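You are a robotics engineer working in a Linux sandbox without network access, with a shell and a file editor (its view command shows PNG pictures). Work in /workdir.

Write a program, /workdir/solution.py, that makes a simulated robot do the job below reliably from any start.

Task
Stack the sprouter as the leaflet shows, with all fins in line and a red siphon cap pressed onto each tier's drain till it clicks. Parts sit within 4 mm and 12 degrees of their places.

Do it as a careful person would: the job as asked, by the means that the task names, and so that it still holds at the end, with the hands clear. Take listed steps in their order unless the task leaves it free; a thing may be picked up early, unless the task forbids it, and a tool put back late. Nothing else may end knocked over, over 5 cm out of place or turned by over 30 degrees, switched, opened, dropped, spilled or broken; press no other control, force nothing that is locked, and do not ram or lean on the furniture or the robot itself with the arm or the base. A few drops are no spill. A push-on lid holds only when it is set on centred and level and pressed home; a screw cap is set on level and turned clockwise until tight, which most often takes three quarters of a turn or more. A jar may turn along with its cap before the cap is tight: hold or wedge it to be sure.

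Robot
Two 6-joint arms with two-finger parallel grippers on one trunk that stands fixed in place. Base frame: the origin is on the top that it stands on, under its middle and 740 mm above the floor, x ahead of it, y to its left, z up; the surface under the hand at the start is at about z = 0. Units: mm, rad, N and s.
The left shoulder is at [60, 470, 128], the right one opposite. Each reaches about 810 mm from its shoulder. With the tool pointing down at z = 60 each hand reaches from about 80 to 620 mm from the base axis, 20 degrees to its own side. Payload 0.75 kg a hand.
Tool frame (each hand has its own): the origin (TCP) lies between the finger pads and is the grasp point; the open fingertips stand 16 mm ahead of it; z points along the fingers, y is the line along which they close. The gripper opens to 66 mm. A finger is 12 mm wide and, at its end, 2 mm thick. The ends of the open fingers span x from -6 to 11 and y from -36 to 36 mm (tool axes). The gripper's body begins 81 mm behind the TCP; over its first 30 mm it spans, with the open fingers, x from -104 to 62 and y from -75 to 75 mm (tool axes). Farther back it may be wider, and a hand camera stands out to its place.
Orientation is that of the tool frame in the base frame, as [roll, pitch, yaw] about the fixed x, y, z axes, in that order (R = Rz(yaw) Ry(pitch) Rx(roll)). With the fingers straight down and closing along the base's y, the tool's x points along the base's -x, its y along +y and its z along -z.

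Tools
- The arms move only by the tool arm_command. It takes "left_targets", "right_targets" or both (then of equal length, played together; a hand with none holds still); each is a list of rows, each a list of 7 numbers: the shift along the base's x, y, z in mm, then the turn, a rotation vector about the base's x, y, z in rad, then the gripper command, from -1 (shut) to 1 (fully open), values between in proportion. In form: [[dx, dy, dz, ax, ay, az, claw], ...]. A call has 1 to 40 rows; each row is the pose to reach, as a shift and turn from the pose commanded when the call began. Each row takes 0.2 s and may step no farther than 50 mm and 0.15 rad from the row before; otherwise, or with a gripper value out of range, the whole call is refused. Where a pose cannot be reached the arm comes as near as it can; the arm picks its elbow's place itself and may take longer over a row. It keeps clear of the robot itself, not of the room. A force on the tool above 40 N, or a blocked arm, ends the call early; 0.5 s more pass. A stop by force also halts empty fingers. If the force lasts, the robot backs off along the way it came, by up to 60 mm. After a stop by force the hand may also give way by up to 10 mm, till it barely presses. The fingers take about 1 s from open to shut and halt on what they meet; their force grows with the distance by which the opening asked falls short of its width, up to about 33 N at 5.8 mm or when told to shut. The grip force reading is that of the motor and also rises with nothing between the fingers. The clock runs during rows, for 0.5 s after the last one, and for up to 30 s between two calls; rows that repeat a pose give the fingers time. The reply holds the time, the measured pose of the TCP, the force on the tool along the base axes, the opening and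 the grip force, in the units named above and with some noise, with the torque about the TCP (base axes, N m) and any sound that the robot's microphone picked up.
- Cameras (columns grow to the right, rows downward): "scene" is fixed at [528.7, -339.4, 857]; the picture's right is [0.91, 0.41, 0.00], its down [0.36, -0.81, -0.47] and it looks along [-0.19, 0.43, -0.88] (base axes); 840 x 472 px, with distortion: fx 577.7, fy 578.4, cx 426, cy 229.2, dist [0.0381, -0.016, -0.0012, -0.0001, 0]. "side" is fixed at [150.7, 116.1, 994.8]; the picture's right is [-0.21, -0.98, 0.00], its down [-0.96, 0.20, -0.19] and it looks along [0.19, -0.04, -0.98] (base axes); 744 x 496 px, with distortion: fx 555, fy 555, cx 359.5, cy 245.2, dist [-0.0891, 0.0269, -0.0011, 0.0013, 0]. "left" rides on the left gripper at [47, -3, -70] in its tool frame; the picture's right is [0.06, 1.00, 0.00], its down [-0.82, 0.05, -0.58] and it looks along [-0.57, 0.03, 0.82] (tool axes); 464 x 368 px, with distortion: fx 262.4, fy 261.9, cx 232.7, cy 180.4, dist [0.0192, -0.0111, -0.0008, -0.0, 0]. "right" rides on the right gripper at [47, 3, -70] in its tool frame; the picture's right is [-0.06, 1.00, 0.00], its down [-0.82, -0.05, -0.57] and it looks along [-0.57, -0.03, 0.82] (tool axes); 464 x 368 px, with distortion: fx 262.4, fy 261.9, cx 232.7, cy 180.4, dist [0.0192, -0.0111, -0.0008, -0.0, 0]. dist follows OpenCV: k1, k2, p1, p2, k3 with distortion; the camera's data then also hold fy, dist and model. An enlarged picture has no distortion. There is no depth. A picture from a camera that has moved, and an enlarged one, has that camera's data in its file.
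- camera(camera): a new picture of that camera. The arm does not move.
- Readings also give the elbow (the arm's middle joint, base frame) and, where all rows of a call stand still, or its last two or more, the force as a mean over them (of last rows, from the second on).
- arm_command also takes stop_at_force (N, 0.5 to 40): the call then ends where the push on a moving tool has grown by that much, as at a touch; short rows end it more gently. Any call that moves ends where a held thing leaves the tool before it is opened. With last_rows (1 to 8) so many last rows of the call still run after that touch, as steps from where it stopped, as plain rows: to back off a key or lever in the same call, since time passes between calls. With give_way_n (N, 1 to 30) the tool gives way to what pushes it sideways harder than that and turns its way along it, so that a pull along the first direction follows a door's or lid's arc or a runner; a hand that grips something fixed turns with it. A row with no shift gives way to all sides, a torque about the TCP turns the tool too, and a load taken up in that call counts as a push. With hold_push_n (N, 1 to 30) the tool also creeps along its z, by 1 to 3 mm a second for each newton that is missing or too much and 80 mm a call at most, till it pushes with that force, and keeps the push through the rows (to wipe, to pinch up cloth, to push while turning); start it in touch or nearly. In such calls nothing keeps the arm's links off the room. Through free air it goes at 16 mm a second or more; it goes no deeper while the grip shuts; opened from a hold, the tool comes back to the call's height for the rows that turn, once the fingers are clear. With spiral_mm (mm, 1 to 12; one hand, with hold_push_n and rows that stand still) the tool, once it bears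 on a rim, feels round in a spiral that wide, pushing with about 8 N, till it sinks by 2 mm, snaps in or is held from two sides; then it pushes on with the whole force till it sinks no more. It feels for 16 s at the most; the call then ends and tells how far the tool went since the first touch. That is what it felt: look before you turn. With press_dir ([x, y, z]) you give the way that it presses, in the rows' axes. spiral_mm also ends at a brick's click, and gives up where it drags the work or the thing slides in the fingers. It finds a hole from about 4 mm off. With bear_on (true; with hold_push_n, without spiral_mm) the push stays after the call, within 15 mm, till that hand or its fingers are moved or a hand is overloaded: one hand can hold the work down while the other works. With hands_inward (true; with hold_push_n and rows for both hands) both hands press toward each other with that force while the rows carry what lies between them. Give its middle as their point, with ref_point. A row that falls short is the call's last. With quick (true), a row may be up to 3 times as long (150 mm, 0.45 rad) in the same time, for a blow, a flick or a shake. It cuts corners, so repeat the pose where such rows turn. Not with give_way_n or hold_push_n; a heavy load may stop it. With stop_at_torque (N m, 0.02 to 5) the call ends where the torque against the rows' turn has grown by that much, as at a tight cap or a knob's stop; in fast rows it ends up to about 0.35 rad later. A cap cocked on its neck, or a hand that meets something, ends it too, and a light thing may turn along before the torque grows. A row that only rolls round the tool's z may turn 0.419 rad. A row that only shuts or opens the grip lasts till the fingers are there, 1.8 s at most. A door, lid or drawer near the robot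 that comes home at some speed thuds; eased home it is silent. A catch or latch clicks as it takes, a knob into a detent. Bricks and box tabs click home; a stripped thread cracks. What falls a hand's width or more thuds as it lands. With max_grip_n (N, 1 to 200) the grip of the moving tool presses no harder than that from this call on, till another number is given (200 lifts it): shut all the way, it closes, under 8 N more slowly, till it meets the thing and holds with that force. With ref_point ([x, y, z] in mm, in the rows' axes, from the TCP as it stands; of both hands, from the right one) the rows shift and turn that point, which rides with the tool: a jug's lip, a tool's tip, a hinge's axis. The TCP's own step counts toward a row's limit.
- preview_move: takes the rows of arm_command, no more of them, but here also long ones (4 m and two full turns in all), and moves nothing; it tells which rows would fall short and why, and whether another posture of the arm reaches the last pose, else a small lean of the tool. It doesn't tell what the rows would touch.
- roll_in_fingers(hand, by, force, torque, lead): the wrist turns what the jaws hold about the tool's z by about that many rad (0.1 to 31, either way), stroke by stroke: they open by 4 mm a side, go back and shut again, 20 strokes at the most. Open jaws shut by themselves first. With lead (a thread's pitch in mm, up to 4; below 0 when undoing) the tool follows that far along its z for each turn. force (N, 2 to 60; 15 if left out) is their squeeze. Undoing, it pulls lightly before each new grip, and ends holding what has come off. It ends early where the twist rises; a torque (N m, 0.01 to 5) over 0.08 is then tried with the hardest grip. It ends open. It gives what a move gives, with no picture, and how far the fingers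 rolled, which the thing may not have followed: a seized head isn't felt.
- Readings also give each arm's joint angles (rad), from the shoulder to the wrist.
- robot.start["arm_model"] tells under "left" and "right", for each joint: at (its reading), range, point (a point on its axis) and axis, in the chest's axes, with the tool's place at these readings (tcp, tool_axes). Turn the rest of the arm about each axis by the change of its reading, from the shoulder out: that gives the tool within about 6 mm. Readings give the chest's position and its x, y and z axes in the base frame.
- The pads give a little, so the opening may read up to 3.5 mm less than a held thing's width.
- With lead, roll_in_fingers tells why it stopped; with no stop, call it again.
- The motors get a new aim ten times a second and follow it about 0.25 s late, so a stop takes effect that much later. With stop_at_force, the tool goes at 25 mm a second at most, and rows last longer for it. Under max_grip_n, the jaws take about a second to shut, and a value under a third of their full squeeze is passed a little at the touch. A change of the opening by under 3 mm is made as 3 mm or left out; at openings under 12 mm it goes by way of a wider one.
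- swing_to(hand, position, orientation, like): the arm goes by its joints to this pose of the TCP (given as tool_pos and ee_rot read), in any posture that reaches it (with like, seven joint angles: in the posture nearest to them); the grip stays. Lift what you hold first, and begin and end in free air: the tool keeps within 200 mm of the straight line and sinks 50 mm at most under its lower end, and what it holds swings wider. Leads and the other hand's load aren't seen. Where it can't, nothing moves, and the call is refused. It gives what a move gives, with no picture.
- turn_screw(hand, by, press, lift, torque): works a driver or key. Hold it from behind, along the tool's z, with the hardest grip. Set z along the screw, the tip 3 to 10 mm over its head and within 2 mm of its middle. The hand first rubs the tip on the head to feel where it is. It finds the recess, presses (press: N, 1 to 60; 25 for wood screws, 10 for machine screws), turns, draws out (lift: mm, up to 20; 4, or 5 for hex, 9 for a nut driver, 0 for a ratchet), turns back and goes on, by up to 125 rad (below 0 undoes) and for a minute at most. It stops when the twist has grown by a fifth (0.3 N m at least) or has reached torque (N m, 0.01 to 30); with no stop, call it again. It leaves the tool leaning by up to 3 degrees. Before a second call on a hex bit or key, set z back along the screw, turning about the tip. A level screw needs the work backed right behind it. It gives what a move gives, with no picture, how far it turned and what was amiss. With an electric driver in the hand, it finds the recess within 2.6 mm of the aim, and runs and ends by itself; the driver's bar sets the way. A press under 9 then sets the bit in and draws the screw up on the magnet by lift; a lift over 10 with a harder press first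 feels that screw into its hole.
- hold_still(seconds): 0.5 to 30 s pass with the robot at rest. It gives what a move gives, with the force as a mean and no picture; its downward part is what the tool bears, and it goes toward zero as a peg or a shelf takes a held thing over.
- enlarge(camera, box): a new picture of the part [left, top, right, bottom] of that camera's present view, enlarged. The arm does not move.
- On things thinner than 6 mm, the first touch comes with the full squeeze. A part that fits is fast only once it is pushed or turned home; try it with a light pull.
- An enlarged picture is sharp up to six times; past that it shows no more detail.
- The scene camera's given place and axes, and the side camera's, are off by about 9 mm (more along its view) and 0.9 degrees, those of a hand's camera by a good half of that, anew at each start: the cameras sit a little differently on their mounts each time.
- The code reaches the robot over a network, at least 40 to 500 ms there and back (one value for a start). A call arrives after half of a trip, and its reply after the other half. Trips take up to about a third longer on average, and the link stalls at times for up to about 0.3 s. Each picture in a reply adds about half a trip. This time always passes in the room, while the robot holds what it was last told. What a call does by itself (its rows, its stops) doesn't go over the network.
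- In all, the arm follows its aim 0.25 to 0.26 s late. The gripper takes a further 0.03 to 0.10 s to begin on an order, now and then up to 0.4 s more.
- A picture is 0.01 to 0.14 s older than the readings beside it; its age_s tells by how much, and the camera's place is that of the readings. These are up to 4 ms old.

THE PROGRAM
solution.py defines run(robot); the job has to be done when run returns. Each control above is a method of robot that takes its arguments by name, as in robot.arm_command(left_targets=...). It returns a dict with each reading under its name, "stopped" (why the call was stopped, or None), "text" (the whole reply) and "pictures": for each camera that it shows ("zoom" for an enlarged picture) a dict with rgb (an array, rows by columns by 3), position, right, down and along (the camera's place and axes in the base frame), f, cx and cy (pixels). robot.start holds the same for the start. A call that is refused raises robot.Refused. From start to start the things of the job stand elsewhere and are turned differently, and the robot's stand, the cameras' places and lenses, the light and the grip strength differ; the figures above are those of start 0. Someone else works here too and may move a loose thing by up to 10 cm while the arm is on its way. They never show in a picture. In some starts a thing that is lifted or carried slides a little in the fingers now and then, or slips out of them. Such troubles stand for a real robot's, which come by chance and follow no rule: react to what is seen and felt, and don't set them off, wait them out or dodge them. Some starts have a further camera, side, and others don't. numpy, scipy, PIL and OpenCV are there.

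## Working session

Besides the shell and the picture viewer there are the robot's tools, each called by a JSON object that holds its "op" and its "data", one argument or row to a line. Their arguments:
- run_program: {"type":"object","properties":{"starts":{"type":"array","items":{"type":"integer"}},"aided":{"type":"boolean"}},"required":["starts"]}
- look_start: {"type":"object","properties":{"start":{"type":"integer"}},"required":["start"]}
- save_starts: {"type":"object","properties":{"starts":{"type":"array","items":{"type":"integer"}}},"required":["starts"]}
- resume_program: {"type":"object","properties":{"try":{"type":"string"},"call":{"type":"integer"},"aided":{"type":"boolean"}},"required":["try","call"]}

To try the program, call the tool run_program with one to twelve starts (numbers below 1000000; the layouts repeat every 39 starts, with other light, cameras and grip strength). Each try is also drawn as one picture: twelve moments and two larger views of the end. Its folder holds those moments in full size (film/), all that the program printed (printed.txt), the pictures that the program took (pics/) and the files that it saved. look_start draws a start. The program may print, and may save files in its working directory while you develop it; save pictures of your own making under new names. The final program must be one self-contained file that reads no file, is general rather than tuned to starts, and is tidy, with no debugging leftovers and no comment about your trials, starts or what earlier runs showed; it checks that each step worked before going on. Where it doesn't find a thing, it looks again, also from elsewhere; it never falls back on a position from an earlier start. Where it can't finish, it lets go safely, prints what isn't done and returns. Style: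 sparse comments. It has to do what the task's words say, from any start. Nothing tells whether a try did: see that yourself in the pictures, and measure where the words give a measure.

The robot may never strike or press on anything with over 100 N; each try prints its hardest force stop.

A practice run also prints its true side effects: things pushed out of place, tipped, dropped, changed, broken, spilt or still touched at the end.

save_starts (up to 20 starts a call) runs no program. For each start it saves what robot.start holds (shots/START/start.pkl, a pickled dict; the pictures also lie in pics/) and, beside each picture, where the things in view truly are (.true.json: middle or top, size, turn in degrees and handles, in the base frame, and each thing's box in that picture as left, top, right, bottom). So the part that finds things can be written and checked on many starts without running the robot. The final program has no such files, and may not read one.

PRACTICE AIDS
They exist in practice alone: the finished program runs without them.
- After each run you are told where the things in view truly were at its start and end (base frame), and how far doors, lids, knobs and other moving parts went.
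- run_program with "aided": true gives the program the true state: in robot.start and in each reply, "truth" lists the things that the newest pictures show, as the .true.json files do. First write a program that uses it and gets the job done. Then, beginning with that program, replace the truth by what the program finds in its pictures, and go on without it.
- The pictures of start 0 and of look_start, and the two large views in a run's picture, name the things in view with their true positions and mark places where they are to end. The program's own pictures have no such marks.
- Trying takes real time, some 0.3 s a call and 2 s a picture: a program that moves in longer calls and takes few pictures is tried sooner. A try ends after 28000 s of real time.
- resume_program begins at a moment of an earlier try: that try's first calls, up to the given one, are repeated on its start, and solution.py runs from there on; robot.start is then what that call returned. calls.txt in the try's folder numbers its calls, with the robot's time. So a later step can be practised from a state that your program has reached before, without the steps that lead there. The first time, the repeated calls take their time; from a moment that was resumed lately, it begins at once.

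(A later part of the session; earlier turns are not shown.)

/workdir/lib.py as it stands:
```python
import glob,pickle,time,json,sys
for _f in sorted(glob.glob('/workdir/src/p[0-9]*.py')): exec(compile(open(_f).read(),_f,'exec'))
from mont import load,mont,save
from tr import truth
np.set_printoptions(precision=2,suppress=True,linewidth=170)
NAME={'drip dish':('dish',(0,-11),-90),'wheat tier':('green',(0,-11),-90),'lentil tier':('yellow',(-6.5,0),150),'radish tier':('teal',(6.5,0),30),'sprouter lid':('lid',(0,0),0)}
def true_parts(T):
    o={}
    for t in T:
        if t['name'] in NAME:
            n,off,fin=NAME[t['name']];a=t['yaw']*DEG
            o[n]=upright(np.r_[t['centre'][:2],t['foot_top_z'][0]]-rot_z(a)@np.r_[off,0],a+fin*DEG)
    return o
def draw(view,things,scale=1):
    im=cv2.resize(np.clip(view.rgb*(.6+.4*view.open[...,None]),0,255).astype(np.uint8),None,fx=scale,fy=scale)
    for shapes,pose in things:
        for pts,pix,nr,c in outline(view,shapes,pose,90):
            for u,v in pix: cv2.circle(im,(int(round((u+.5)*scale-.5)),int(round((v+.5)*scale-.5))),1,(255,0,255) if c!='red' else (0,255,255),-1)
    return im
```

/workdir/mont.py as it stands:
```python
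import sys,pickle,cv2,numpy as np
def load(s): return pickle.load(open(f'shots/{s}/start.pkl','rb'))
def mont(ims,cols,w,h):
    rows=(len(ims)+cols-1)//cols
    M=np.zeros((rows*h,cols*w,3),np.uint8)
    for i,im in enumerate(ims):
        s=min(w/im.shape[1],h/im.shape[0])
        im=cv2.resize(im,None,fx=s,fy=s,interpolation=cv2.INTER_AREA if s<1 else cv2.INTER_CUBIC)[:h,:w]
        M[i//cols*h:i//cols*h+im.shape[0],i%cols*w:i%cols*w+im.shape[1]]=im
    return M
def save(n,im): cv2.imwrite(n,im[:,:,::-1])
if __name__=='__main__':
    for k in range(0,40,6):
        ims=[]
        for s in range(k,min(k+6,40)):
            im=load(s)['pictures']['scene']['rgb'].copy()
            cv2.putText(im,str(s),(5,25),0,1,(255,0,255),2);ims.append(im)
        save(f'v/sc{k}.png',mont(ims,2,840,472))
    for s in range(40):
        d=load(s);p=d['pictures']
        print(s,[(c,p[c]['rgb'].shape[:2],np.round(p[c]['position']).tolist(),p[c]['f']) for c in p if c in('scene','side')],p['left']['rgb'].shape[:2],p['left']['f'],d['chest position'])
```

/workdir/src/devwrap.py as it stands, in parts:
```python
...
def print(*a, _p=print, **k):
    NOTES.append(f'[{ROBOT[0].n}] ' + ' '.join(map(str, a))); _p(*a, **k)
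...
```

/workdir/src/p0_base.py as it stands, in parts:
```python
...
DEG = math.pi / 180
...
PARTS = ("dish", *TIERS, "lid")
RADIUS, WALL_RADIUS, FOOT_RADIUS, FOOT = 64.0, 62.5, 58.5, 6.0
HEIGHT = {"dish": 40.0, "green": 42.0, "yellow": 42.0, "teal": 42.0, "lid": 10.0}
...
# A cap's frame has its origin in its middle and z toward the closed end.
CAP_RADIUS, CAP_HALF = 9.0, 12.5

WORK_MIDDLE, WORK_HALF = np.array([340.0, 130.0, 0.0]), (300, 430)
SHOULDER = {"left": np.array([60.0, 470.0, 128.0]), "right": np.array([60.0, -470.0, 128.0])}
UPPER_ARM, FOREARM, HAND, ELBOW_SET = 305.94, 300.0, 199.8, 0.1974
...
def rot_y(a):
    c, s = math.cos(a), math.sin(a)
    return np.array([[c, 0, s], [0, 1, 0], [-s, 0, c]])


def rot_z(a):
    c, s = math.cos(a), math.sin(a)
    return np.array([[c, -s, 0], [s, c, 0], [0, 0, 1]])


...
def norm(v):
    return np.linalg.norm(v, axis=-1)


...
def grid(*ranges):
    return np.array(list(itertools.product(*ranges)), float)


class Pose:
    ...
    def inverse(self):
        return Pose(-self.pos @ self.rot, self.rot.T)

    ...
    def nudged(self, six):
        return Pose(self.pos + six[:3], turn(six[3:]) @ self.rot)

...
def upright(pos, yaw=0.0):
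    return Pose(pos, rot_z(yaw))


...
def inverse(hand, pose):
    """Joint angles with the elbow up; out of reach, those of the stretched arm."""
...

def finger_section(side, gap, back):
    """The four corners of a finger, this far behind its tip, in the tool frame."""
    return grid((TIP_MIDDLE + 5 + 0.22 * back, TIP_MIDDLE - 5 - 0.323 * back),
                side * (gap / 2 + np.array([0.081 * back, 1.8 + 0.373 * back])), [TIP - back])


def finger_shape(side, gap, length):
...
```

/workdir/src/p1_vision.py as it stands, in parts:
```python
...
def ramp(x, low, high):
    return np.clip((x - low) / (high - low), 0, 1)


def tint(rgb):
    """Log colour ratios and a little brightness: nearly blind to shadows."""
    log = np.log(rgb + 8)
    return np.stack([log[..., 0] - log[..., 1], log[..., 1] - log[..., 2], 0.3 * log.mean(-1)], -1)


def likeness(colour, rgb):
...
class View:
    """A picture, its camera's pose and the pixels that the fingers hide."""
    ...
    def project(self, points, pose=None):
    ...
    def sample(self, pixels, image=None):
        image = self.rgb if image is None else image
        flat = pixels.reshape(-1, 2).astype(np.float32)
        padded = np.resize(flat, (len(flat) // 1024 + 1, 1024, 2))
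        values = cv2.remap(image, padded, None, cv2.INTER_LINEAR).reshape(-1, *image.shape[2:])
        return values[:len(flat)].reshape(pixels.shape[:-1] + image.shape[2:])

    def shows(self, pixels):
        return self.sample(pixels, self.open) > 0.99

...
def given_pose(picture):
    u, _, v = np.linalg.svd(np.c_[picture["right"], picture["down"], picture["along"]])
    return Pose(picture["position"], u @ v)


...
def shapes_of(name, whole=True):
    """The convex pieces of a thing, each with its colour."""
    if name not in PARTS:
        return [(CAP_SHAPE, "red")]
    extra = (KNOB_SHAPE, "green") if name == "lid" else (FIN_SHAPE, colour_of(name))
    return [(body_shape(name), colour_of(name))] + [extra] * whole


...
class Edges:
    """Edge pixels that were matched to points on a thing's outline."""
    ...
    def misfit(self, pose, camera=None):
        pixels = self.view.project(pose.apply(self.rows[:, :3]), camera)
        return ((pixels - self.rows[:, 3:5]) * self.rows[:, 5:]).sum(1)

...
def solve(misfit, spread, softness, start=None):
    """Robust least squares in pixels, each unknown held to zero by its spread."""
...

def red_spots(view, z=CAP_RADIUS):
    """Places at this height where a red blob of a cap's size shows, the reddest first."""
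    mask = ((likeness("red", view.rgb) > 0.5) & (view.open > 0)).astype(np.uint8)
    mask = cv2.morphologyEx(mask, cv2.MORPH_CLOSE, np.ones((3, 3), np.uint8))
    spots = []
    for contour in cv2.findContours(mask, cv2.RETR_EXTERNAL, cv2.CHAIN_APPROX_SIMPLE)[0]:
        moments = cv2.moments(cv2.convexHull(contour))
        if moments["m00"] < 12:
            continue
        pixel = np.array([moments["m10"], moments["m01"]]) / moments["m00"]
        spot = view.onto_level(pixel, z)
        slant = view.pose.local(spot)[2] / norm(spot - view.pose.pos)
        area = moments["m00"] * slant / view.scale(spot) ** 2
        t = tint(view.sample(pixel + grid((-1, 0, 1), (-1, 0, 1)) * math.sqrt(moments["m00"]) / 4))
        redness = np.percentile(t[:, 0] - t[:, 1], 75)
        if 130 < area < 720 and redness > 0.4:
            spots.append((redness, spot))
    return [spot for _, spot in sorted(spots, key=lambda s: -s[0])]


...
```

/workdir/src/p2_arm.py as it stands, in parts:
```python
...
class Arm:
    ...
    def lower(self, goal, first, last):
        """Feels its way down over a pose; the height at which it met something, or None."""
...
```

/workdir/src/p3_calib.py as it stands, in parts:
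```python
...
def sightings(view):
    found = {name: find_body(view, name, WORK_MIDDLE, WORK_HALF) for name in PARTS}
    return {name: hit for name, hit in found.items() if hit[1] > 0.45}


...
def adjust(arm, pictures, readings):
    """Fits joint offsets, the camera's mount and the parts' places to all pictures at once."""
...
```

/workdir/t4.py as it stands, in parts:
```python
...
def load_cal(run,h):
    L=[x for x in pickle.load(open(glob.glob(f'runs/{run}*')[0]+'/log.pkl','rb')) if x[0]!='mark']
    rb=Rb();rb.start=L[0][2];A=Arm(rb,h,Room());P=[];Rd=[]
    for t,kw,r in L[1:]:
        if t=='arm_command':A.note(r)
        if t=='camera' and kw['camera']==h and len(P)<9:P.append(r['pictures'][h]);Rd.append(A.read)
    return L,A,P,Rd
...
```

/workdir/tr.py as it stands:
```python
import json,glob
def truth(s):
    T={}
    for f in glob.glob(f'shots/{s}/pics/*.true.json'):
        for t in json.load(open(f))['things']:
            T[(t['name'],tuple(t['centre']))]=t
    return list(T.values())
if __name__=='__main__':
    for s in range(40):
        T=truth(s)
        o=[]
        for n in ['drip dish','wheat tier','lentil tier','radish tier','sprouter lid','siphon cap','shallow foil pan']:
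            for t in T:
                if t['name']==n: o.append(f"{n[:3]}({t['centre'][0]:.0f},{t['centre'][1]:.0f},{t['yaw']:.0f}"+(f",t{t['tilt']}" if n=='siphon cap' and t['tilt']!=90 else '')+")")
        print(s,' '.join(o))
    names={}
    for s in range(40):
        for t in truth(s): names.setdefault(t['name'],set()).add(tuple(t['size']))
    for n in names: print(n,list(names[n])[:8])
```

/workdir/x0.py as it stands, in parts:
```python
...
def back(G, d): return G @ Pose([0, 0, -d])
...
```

View /workdir/v/a.png

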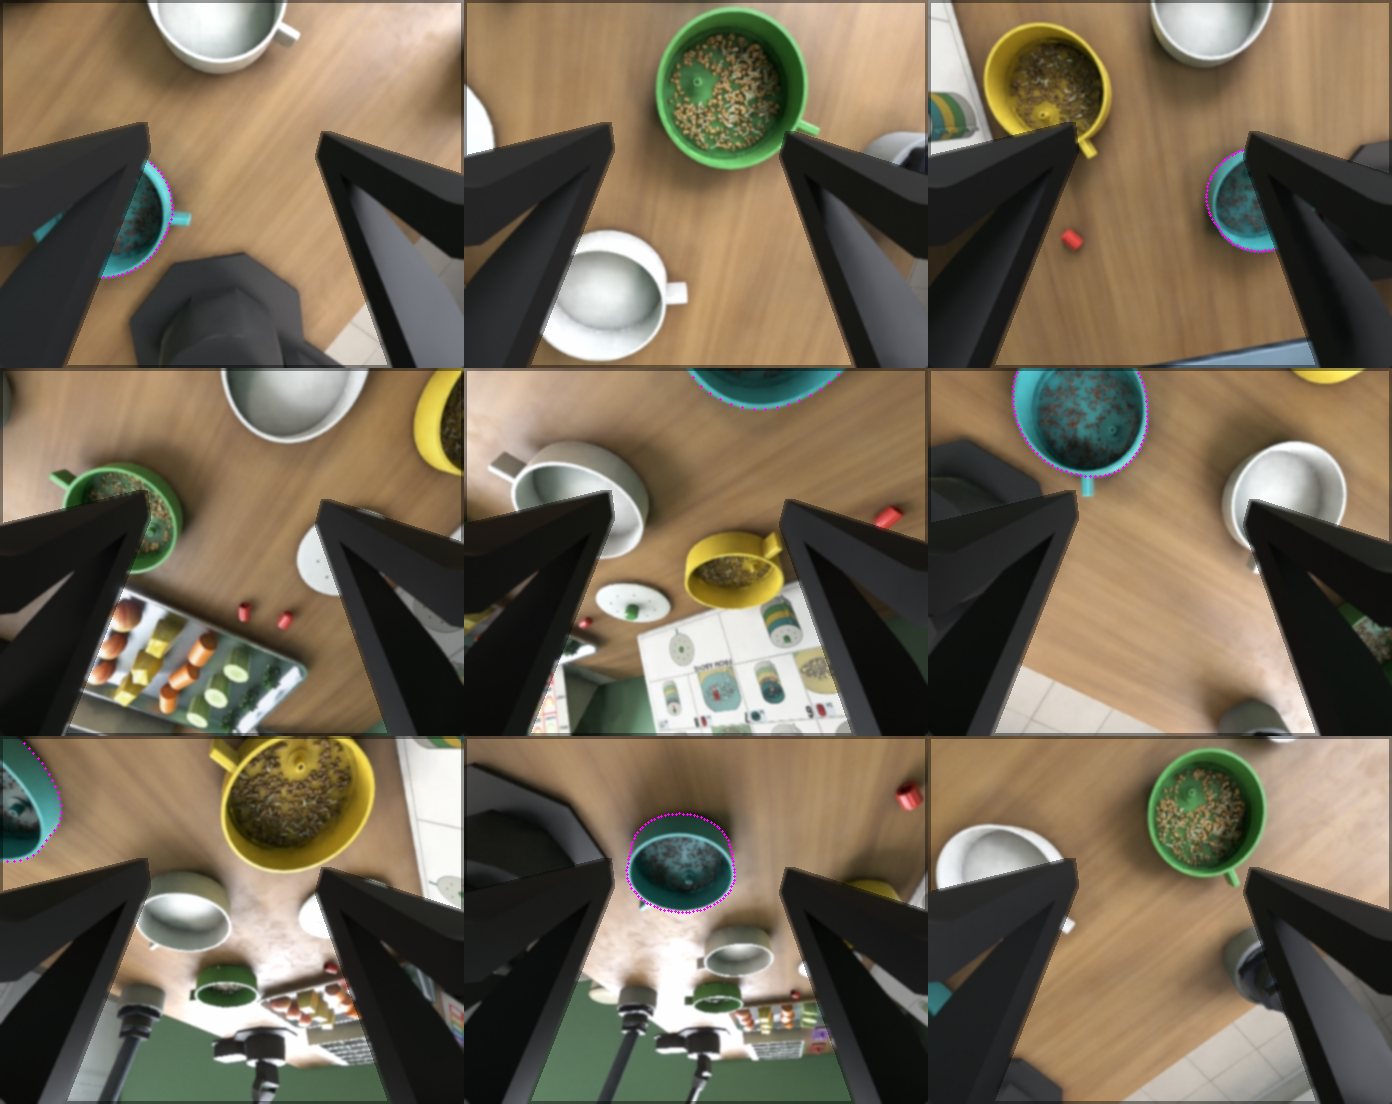

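```bash
cd /workdir; cat > q2.py <<'E'
from lib import *
L=[x for x in pickle.load(open(glob.glob(f'runs/{sys.argv[1]}*')[0]+'/log.pkl','rb')) if x[0]!='mark']
def rd(r,h): return Pose(r[h+'_tool_pos'],Rotation.from_euler('xyz',r[h+'_ee_rot']).as_matrix())
for i,h in enumerate(('left','right')):
    C=rd(L[0][2],h);prev=inverse(h,C);E=[];D=[];N=[];Q=[];F=[]
    for n,(t,kw,r) in enumerate(L):
        if t=='arm_command' and h+'_targets' in kw:
            row=np.array(kw[h+'_targets'][-1]);C0=C;C=C.nudged(row[:6])
            if r['stopped']:print('stop',n,r['stopped']);C=rd(r,h)
            q=inverse(h,rd(r,h));
            rows=np.array(kw[h+'_targets'])
            if len(rows)>1 and np.allclose(rows[-1],rows[-2]):
                E.append((inverse(h,C)-q)/DEG);D.append((q-prev)/DEG);N.append(n);Q.append(q);F.append(r[h+'_force'])
            prev=q
    E=np.array(E);D=np.array(D)
    bins=[-200,-5,-1,-.3,-.05,.05,.3,1,5,200]
    for j in range(6):
        s=f'{h[0]} j{j+1} '
        for a,b in zip(bins,bins[1:]):
            m=(D[:,j]>a)&(D[:,j]<=b)
            s+=f'| {np.median(E[m,j]):5.2f}±{1.48*np.median(np.abs(E[m,j]-np.median(E[m,j]))):.2f}({m.sum():3d})' if m.any() else '|                '
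        print(s)
E
python3 q2.py 015; python3 q2.py 013
```

```text
l j1 |  0.01±0.23( 12)| -0.29±0.40(  8)| -0.18±0.29( 16)| -0.15±0.19( 44)|  0.01±0.39(191)|  0.38±0.21( 53)|  0.32±0.29( 13)|  0.35±0.02(  2)|  0.31±0.27( 16)
l j2 | -0.90±0.88( 24)| -0.97±0.50( 20)| -0.53±0.51(  9)| -0.50±0.58( 39)| -0.20±0.73( 94)|  0.50±0.71( 57)|  0.69±0.51( 57)|  0.53±0.79( 41)|  0.32±0.54( 14)
l j3 | -0.94±1.29( 34)| -1.48±0.61( 13)| -1.51±0.90( 40)| -1.31±0.60( 51)| -0.66±1.26( 55)| -0.67±0.80( 55)| -0.65±0.96( 42)| -0.69±1.08( 28)| -0.04±1.29( 37)
l j4 | -0.89±0.66(  7)| -0.39±1.24( 10)| -0.24±0.37( 39)| -0.21±0.38( 77)| -0.19±0.63( 92)| -0.13±0.33( 79)| -0.04±0.56( 29)| -0.10±0.60( 14)|  0.05±0.85(  8)
l j5 |  0.24±0.97( 32)|  0.43±0.73( 41)|  0.24±0.97( 63)|  0.46±0.73( 50)|  0.53±0.91( 26)|  0.38±0.81( 50)|  0.49±0.85( 47)| -0.04±1.06( 16)|  0.01±0.99( 30)
l j6 | -0.05±0.55( 17)| -0.73±0.93(  7)| -0.06±0.45( 23)| -0.07±0.40( 76)| -0.01±0.47( 96)|  0.33±0.72( 64)|  0.32±0.37( 33)|  0.32±0.34( 14)|  0.34±0.56( 25)
r j1 |  0.08±0.42(  8)|  0.17±0.12(  8)| -0.05±0.20( 20)| -0.07±0.31( 57)|  0.15±0.39(222)|  0.38±0.33( 65)|  0.44±0.29( 17)|  0.26±0.38( 10)|  0.12±0.47(  9)
r j2 | -2.23±0.52( 12)| -1.99±1.01( 30)| -1.74±1.29( 15)| -1.54±0.62( 53)| -0.89±1.03(127)| -0.30±0.49( 59)| -0.18±0.74( 58)| -0.30±0.44( 52)| -0.48±1.40( 10)
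r j3 |  1.48±1.41( 32)|  0.42±2.48( 21)|  0.77±0.89( 51)|  0.94±0.70( 60)|  1.21±0.90( 60)|  1.38±0.86( 57)|  1.58±0.75( 66)|  1.30±1.36( 42)|  1.52±1.12( 27)
r j4 | -1.63±0.53(  7)| -1.07±2.01( 13)| -0.92±0.89( 55)| -0.81±1.89( 88)| -0.69±0.55( 91)| -0.74±0.70( 95)| -0.71±2.05( 49)|  0.00±1.35( 12)|  0.12±0.47(  6)
r j5 | -2.72±0.88( 32)| -2.40±1.55( 57)| -2.73±0.77( 71)| -2.59±0.93( 38)| -2.44±1.01( 29)| -2.43±1.22( 60)| -2.62±1.02( 72)| -2.71±1.40( 26)| -2.94±0.83( 31)
r j6 | -0.29±0.99( 20)| -1.26±0.61(  9)| -0.77±1.13( 28)|  0.43±0.56( 90)|  0.51±0.66(120)|  0.58±1.04( 84)|  0.81±1.56( 31)|  2.78±0.18(  7)|  0.85±1.45( 27)
l j1 |  0.15±0.43(  3)| -0.16±0.31(  2)| -0.62±0.08(  3)| -0.53±0.11( 11)| -0.34±0.12( 33)| -0.09±0.15(  5)| -0.16±0.21(  2)| -0.07±0.10(  5)| -0.21±0.43(  7)
l j2 | -0.63±0.45(  6)| -0.78±0.12(  3)| -0.16±0.33(  3)| -0.42±0.27(  8)| -0.03±0.84( 18)|  0.49±0.13( 13)|  0.71±0.14(  5)|  0.64±0.22(  6)| -0.05±0.83(  9)
l j3 | -0.32±1.07( 10)| -0.63±1.28(  4)| -0.90±1.03(  5)| -1.28±0.22( 15)| -0.68±0.58(  8)| -0.50±0.35( 13)| -0.60±0.22(  5)| -0.45±0.46(  3)|  0.29±1.02(  8)
l j4 |  0.91±0.77(  7)| -0.25±1.38(  3)|  0.93±0.12(  7)|  0.87±0.29( 11)|  0.65±0.05( 18)|  0.99±0.14(  8)|  0.87±1.39(  9)| -0.04±0.36(  3)|  0.76±2.03(  5)
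l j5 | -1.03±1.56(  9)| -0.02±0.36(  7)| -0.06±0.29( 10)| -0.04±0.38(  9)| -0.33±0.48(  7)| -0.08±0.76( 10)|  0.05±0.57(  6)|  0.37±0.72(  4)| -0.84±0.97(  9)
l j6 | -0.41±0.84(  8)|                | -2.21±0.61(  6)| -0.75±0.16( 11)| -0.77±0.05( 17)| -0.78±0.19(  9)| -0.88±1.27(  8)|  0.84±0.00(  1)| -0.20±0.76( 11)
r j1 |  1.05±0.00(  1)|                |                |                |                |                |                |                |                
r j2 |                |                |                |                |                |                |                |                |  0.26±0.00(  1)
r j3 |                |                |                |                |                |                |                |                |  1.76±0.00(  1)
r j4 |                |                |                |                |                |                |                |                | -1.23±0.00(  1)
r j5 | -1.29±0.00(  1)|                |                |                |                |                |                |                |                
r j6 |  0.70±0.00(  1)|                |                |                |                |                |                |                |                
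```

```bash
cd /workdir
cat t3.py; python3 - <<'E'
from lib import *
for s in (0,1,2,3,14,15,18,20,21,27,32):
    T=truth(s);P=pickle.load(open(f'shots/{s}/start.pkl','rb'))['pictures']
    print(s,[(t['name'][:7],t['centre'],t['yaw']) for t in T if 'leaflet' in t['name'] or 'pan' in t['name']],[tuple(int(v) for v in t['centre'][:2]) for t in T if 'cap' in t['name']],np.round(P['scene']['position']),'side' in P and np.round(P['side']['position']))
ims=[pickle.load(open(f'shots/{s}/start.pkl','rb'))['pictures']['scene']['rgb'] for s in (0,14,15,18,20,27)]
save('v/a.png',mont(ims,2,700,394))
E
```

```text
from lib import *
class Rb: pass
def leaflet_dist(c,r):
    x,y,z=c.T;face=((96.5*(1-z/265))-np.abs(x-669))*-.94
    return (np.maximum(np.maximum(face,np.abs(y-100)-210),z-265)-r).min()
def one(s,rng=None):
    T=truth(s);rb=Rb();rb.start=load(s);room=Room(true_parts(T));room.fence_in();rng=np.random.default_rng(s)
    pan=[t for t in T if 'foil pan' in t['name']];pany=pan[0]['centre'][1]+122.5 if pan else -252
    for i,t in enumerate(t for t in T if t['name']=='siphon cap'): room.things[f'cap{i}']=lying_cap(t['centre'],rng.uniform(0,6.3)) if t['tilt']>45 else upright(t['centre'])
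    arms=[Arm(rb,h,room) for h in SHOULDER];out=[];t0=time.time();worst=[999,999]
    def do(name,m):
        for a in arms:a.reluctance=1.*(a is not m.arm)
        for p in(m.start,m.goal):
            c,r=m.arm.body(m.arm.reach(p@m.grasp.tool),m.grasp.gap);worst[0]=min(worst[0],leaflet_dist(c,r))
            worst[1]=min(worst[1],(np.maximum(np.maximum(c[:,1]-pany,np.abs(c[:,0]-382)-172),c[:,2]-45)-r).min())
        out.append(f"{name[0]}{m.arm.hand[0].upper()}{round(180-(m.start@m.grasp.tool).tilt/DEG)}:{m.cost:.0f}");room.things[name]=m.goal
    below='dish'
    for name in (*TIERS,'lid'):
        goal=room.things[below].shifted((HEIGHT[below]-FOOT)*UP);goals=spun(goal,YAWS[::3]) if name=='lid' else [goal]
        for k in range(3):
            m=plan_part(arms,name,goals,room)
            if m is None:out.append('FAIL '+name);room.things[name]=goal;break
            do(name,m)
            if m.goal.pos[2]>20:break
        below=name
        if name=='lid':break
        seat=goal@Pose(drain_of(name)+(DRAIN_SEAT+CAP_HALF)*UP)
        cap=min((n for n in room.things if n not in PARTS and room.things[n].pos[2]<20),key=lambda n:-room.things[n].pos[1])
        for k in range(4):
            m=plan_cap(arms,cap,seat,room)
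            if m is None:out.append('FAIL cap');room.things[cap]=seat;break
            do(cap,m)
            if m.goal.pos[2]>20:break
        out.append('|')
    return f"{s} {' '.join(out)} leaf {worst[0]:.0f} pan {worst[1]:.0f} {time.time()-t0:.0f}s"
if __name__=='__main__':
    import multiprocessing as mp
    with mp.Pool(2) as p:
        for o in p.imap(one,eval(sys.argv[1])):print(o,flush=True)
0 [('shallow', [382.0, -325.0, 11.0], -90.0)] [(525, -160), (469, -93), (338, 234)] [ 529. -339.  857.] [151. 116. 995.]
1 [('sproute', [669.0, 100.0, 133.0], -90.0)] [(506, -142), (342, -155), (408, 404)] [  33. -274.  856.] [187. 801. 630.]
2 [('shallow', [382.0, -275.0, 11.0], -90.0)] [(405, -109), (467, -90), (507, 427)] [ 626. -382.  669.] [  66. -717.  880.]
3 [('shallow', [382.0, -325.0, 11.0], -90.0)] [(578, -151), (484, -135), (492, 323)] [  87. -400.  838.] [ 67. 753. 726.]
14 [] [(471, -111), (593, -154), (406, 413)] [   9. -614. 1124.] [-248.  686. 1125.]
15 [('shallow', [382.0, -375.0, 11.0], -90.0)] [(532, -103), (469, -185), (434, 372)] [662. 505. 769.] [  50. -750.  950.]
18 [] [(534, -66), (585, -104), (549, 427)] [-128. -875. 1043.] [-320.  751. 1043.]
20 [('shallow', [382.0, -325.0, 11.0], -90.0)] [(371, -40), (584, -139), (451, 415)] [675. 548. 872.] [ 109. -392.  872.]
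21 [('shallow', [382.0, -375.0, 11.0], -90.0)] [(361, -103), (502, -212), (472, 276)] [ 55. 575. 771.] [-262. -561. 1020.]
27 [] [(492, -116), (587, -146), (479, 368)] [ -94. -569.  839.] [166. 852. 638.]
32 [('shallow', [382.0, -325.0, 11.0], -90.0)] [(513, -157), (426, -86), (440, 397)] [-161.  873. 1014.] [ 532. 1082.  863.]
```

View /workdir/v/a.png

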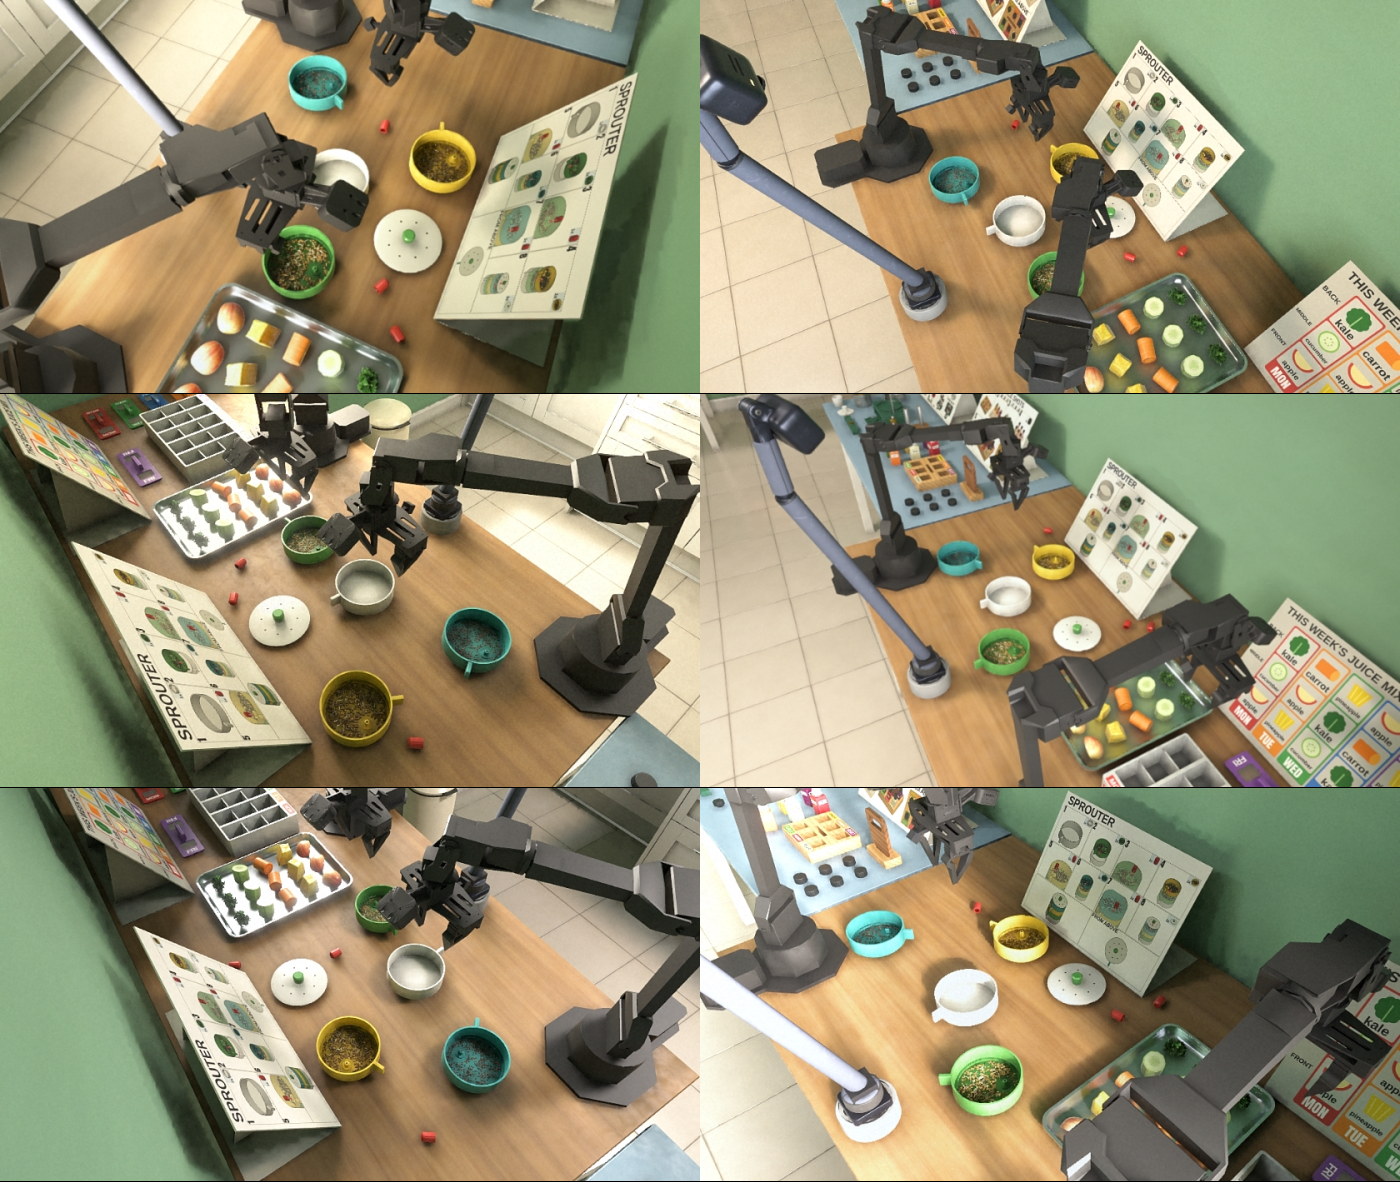

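```bash
cd /workdir; ls runs/015_start2/pics | grep png | grep -E '^(07[0-9]|18[0-9]|31[4-9]|34[0-9]|47[0-9]|51[6-9]|52[0-1])_' | tr '\n' ' '; python3 - <<'E'
from mont import *
ims=[]
import glob
for k in ('073_left','077_left','517_left','521_left','183_zoom','317_zoom','341_zoom','344_zoom','473_zoom'):
    f=glob.glob(f'runs/015_start2/pics/{k}.png')
    if not f: print('no',k);continue
    im=cv2.imread(f[0])[:,:,::-1].copy();cv2.putText(im,k,(3,14),0,.5,(255,0,255),1);ims.append(im)
save('v/a.png',mont(ims,3,400,320))
E
```

```text
071_left.png 072_zoom.png 186_left.png 187_zoom.png 188_scene.png 347_left.png 348_zoom.png 477_left.png 478_zoom.png no 073_left
no 077_left
no 517_left
no 521_left
no 183_zoom
no 317_zoom
no 341_zoom
no 344_zoom
no 473_zoomTraceback (most recent call last):
  File "<stdin>", line 8, in <module>
  File "/workdir/mont.py", line 11, in save
    def save(n,im): cv2.imwrite(n,im[:,:,::-1])
                    ~~~~~~~~~~~^^^^^^^^^^^^^^^^
cv2.error: OpenCV(4.12.0) /io/opencv/modules/imgcodecs/src/loadsave.cpp:1146: error: (-215:Assertion failed) !_img.empty() in function 'imwrite'
```

View /workdir/v/a.png

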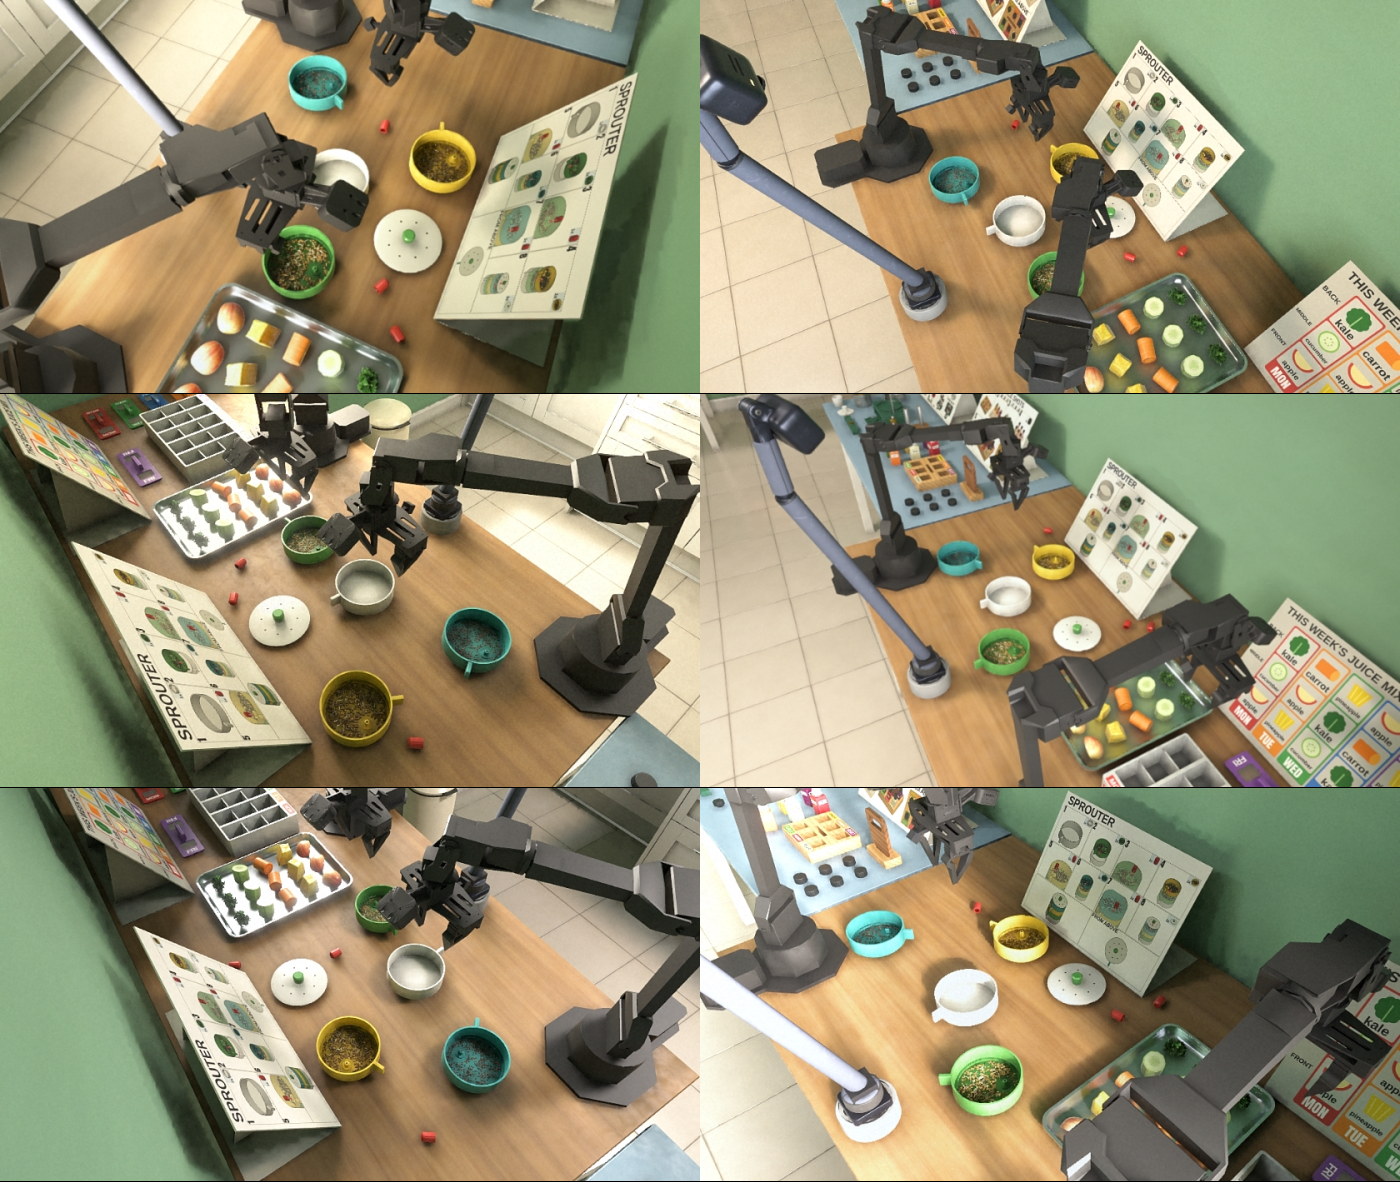

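```bash
cd /workdir; cat > lv.py <<'E'
# lv.py run cols w h n1 n2 ... : pictures of calls n (as numbered in notes.txt) -> v/a.png
import sys,glob,pickle
from mont import *
def log(run): return [x for x in pickle.load(open(sorted(glob.glob(f'runs/{run}*'))[0]+'/log.pkl','rb')) if x[0]!='mark']
if __name__=='__main__':
    L=log(sys.argv[1]);ims=[]
    for n in map(int,sys.argv[5:]):
        while not L[n][2].get('pictures'): n-=1
        for k,p in L[n][2]['pictures'].items():
            im=p['rgb'].copy();cv2.putText(im,f'{n} {k}',(3,14),0,.5,(255,0,255),1);ims.append(im)
    save('v/a.png',mont(ims,*map(int,sys.argv[2:5])));print(len(ims))
E
python3 lv.py 015 3 400 320 73 77 521 183 317 169 341 344 145
```

```text
9
```

View /workdir/v/a.png

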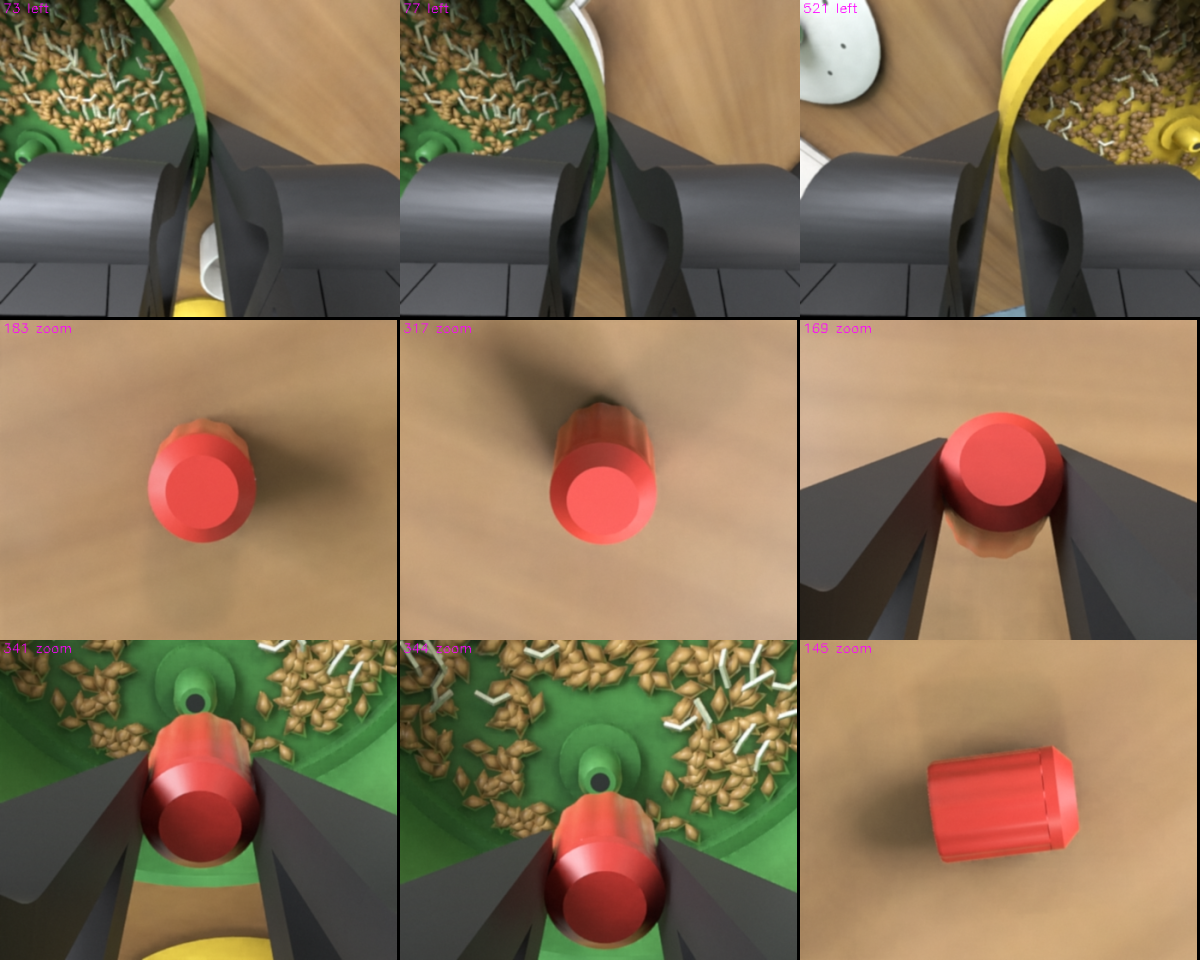

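```bash
cd /workdir; python3 - <<'E'
import re
p='src/p0_base.py';s=open(p).read()
s=s.replace("RADIUS, WALL_RADIUS, FOOT_RADIUS, FOOT = 64.0, 62.5, 58.5, 6.0","RADIUS, WALL_RADIUS, FOOT_RADIUS, FOOT = 64.0, 62.5, 58.5, 7.0")
s=s.replace("CAP_RADIUS, CAP_HALF = 9.0, 12.5\n","""CAP_RADIUS, CAP_HALF = 9.0, 12.5
# The leaflet's frame has its origin in the middle of its front foot and x toward its back.
LEAFLET_HALF, LEAFLET_TOP, LEAFLET_LEAN = 210.0, 265.0, 20 * DEG
""")
s=s.replace("\n\n\n\n\ndef finger_section","\n\n\ndef finger_section")
open(p,'w').write(s)
p='src/p1_vision.py';s=open(p).read()
s=s.replace("""def red_spots(""",'''def find_leaflet(views):
    """The pose of the standing leaflet that suits all views best, and how well it does."""
    width, length = LEAFLET_HALF, LEAFLET_TOP / math.cos(LEAFLET_LEAN)
    across, along = np.linspace(25 - width, width - 25, 8), np.linspace(25, length - 25, 6)
    border = np.r_[grid([0], across, [0, length]), grid([0], [-width, width], along)] @ rot_y(LEAFLET_LEAN).T
    inward = np.r_[grid([0], 0 * across, [1, -1]), grid([0], [1, -1], 0 * along)] @ rot_y(LEAFLET_LEAN).T
    images = [np.dstack([tint(view.rgb), likeness("white", view.rgb)]).astype(np.float32) for view in views]

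    def score(places, yaw, span):
        match, seen = 0, 0
        for view, image in zip(views, images):
            pixels = [view.project(places[:, None] + (border + s * inward) @ rot_z(yaw).T) for s in (span, -span)]
            inner, outer = (view.sample(p, image) for p in pixels)
            shown = view.shows(pixels[0]) & view.shows(pixels[1])
            contrast = ramp(norm((inner - outer)[..., :3]), 0.03, 0.16)
            match = match + shown * contrast * inner[..., 3] * (1 - 0.7 * outer[..., 3])
            seen = seen + shown
        return (match / (seen + 0.5)).mean(1)

    pose, fit = upright(WORK_MIDDLE + [260, 0, 0]), 0.0
    for pitch, reach, turns in ((8, (130, 280), np.arange(-15, 16, 3)), (2, (12, 20), np.arange(-3, 3.1, 0.75))):
        places = pose.pos + grid(*(np.arange(-r, r + 1, pitch * k) for r, k in zip(reach, (1, 1.5))), [0])
        yaws = pose.yaw + turns * DEG
        scores = np.array([score(places, yaw, 2 + 0.7 * pitch) for yaw in yaws])
        turned, placed = np.unravel_index(scores.argmax(), scores.shape)
        pose, fit = upright(places[placed], yaws[turned]), scores.max()
    return pose, fit


def red_spots(''')
open(p,'w').write(s)
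E
cat > t5.py <<'E'
from lib import *
def one(s):
    P=pickle.load(open(f'shots/{s}/start.pkl','rb'))['pictures'];T=true_parts(truth(s));V=[]
    for k in ('scene','side'):
        if k in P:
            v=View(P[k],given_pose(P[k]));S=sightings(v)
            M=[(n,Edges(v,shapes_of(n,False),p,2)) for n,(p,_) in S.items() if n in T and norm(p.pos-T[n].pos)<50]
            if len(M)<2: continue
            x=None
            for soft in (5,1): x=solve(lambda x:np.concatenate([e.misfit(T[n],v.pose.nudged(x)) for n,e in M]),[9]*3+[.016]*3,soft,x)
            v.pose=v.pose.nudged(x);V.append(v)
    t=time.time();o=f'{s} '
    for VV in (V[:1],V):
        p,f=find_leaflet(VV);o+=f'{p.pos[:2]} {p.yaw/DEG:.1f} {f:.2f} | '
    return o+f'{len(V)} {time.time()-t:.1f}s'
import multiprocessing as mp
with mp.Pool(2) as p:
    for o in p.imap(one,range(39)):print(o,flush=True)
E
OMP_NUM_THREADS=1 python3 t5.py
```

```text
0 [594.  64.] -6.8 0.25 | [592.  49.] -6.8 0.28 | 2 0.4s
1 [600. 100.] -3.0 0.23 | [564.  94.] 0.8 0.25 | 2 0.6s
2 [704. 226.] -4.5 0.22 | [580. 292.] 0.0 0.14 | 2 0.5s
3 [718.  28.] 5.2 0.32 | [718.  28.] 5.2 0.21 | 2 0.6s
4 [658. 277.] 7.5 0.28 | [614. 235.] 5.2 0.21 | 2 0.4s
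5 [492. 151.] 2.3 0.21 | [672. 259.] -2.3 0.19 | 2 0.4s
6 [684. 184.] 1.5 0.27 | [684. 184.] 1.5 0.25 | 2 0.4s
7 [538. 190.] 0.0 0.19 | [594. -11.] -3.0 0.23 | 2 0.4s
8 [644.  64.] 1.5 0.25 | [628.  94.] -2.3 0.23 | 2 0.4s
9 [514. 196.] 13.5 0.17 | [630. -56.] 0.0 0.18 | 2 0.4s
10 [584.  97.] -0.8 0.25 | [586. 118.] 0.0 0.20 | 2 0.5s
11 [694. 103.] 0.8 0.29 | [692. 103.] 0.8 0.27 | 2 0.5s
12 [656. 184.] -0.8 0.24 | [656. 184.] -0.8 0.16 | 2 0.5s
13 [614. 166.] 1.5 0.26 | [614. 175.] 2.3 0.20 | 2 0.4s
14 [564.  76.] 2.3 0.29 | [558. 136.] 5.2 0.18 | 2 0.5s
15 [620.  37.] 0.0 0.23 | [560.  49.] -3.0 0.14 | 2 0.4s
16 [622. 106.] 0.0 0.30 | [618.  58.] -8.2 0.19 | 2 0.4s
17 [588.  16.] -3.8 0.24 | [590.  91.] -3.0 0.19 | 2 0.4s
18 [536.  58.] -6.0 0.23 | [538.  85.] -6.8 0.20 | 2 0.5s
19 [648. 133.] 14.2 0.15 | [612. 190.] 8.2 0.21 | 2 0.4s
20 [584. 163.] 18.0 0.13 | [646.  19.] -5.2 0.16 | 2 0.4s
21 [730.  49.] 6.0 0.24 | [534. -59.] -11.2 0.18 | 2 0.4s
22 [718. 106.] 5.2 0.23 | [616. 145.] -3.0 0.21 | 2 0.4s
23 [544.  73.] -0.8 0.22 | [668.  46.] -1.5 0.22 | 2 0.4s
24 [500.  64.] 5.2 0.24 | [500.  64.] 5.2 0.16 | 2 0.4s
25 [662. 118.] -2.3 0.22 | [692.  28.] -1.5 0.20 | 2 0.4s
26 [588.  22.] -4.5 0.21 | [676. 172.] 6.0 0.24 | 2 0.4s
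27 [628. 160.] 3.8 0.31 | [536. 112.] -2.3 0.27 | 2 0.5s
28 [552. 124.] 3.8 0.22 | [600.  91.] 0.8 0.24 | 2 0.4s
29 [556. 115.] 4.5 0.27 | [602. 106.] 3.8 0.20 | 2 0.4s
30 [602. 118.] -5.2 0.30 | [566. 112.] -3.8 0.19 | 2 0.4s
31 [564.  88.] -0.8 0.24 | [642. 139.] 3.0 0.20 | 2 0.4s
32 [576. 181.] 5.2 0.24 | [576. 172.] 5.2 0.16 | 2 0.4s
33 [582. 118.] 3.0 0.30 | [582. 118.] 3.0 0.23 | 2 0.4s
34 [572. 109.] -1.5 0.23 | [612.  85.] -3.8 0.20 | 2 0.4s
35 [652. -38.] -3.0 0.24 | [522.  34.] -7.5 0.17 | 2 0.4s
36 [654.  79.] -1.5 0.21 | [638.  67.] 2.3 0.17 | 2 0.6s
37 [612. 178.] 10.5 0.34 | [612. 178.] 9.7 0.27 | 2 0.4s
38 [622.  13.] 0.0 0.25 | [668.  31.] 3.8 0.19 | 2 0.4s
```

```bash
cd /workdir; cat > q3.py <<'E'
from lib import *
ims=[]
print([t for t in truth(1) if 'leaflet' in t['name']])
for s in (0,14,27,15):
    P=pickle.load(open(f'shots/{s}/start.pkl','rb'))['pictures'];T=true_parts(truth(s))
    v=View(P['scene'],given_pose(P['scene']));S=sightings(v)
    M=[(n,Edges(v,shapes_of(n,False),p,2)) for n,(p,_) in S.items() if n in T and norm(p.pos-T[n].pos)<50]
    x=None
    for soft in (5,1): x=solve(lambda x:np.concatenate([e.misfit(T[n],v.pose.nudged(x)) for n,e in M]),[9]*3+[.016]*3,soft,x)
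    v.pose=v.pose.nudged(x)
    im=P['scene']['rgb'].copy()
    c=v.project(np.array([(572.5,-110,0),(572.5,310,0),(669,310,265),(669,-110,265)]))
    cv2.polylines(im,[np.round(c).astype(np.int32)],True,(255,0,255),1);ims.append(im)
    if s in(0,27): ims.append(np.dstack([likeness('white',v.rgb)*255]*3).astype(np.uint8))
save('v/a.png',mont(ims,2,630,354))
E
python3 q3.py
```

```text
[{'name': 'sprouter leaflet', 'centre': [669.0, 100.0, 133.0], 'size': [420.0, 193.0, 265.0], 'yaw': -90.0, 'tilt': 0, 'foot_top_z': [0.0, 265.0], 'box': [-4, 215, 327, 370]}]
```

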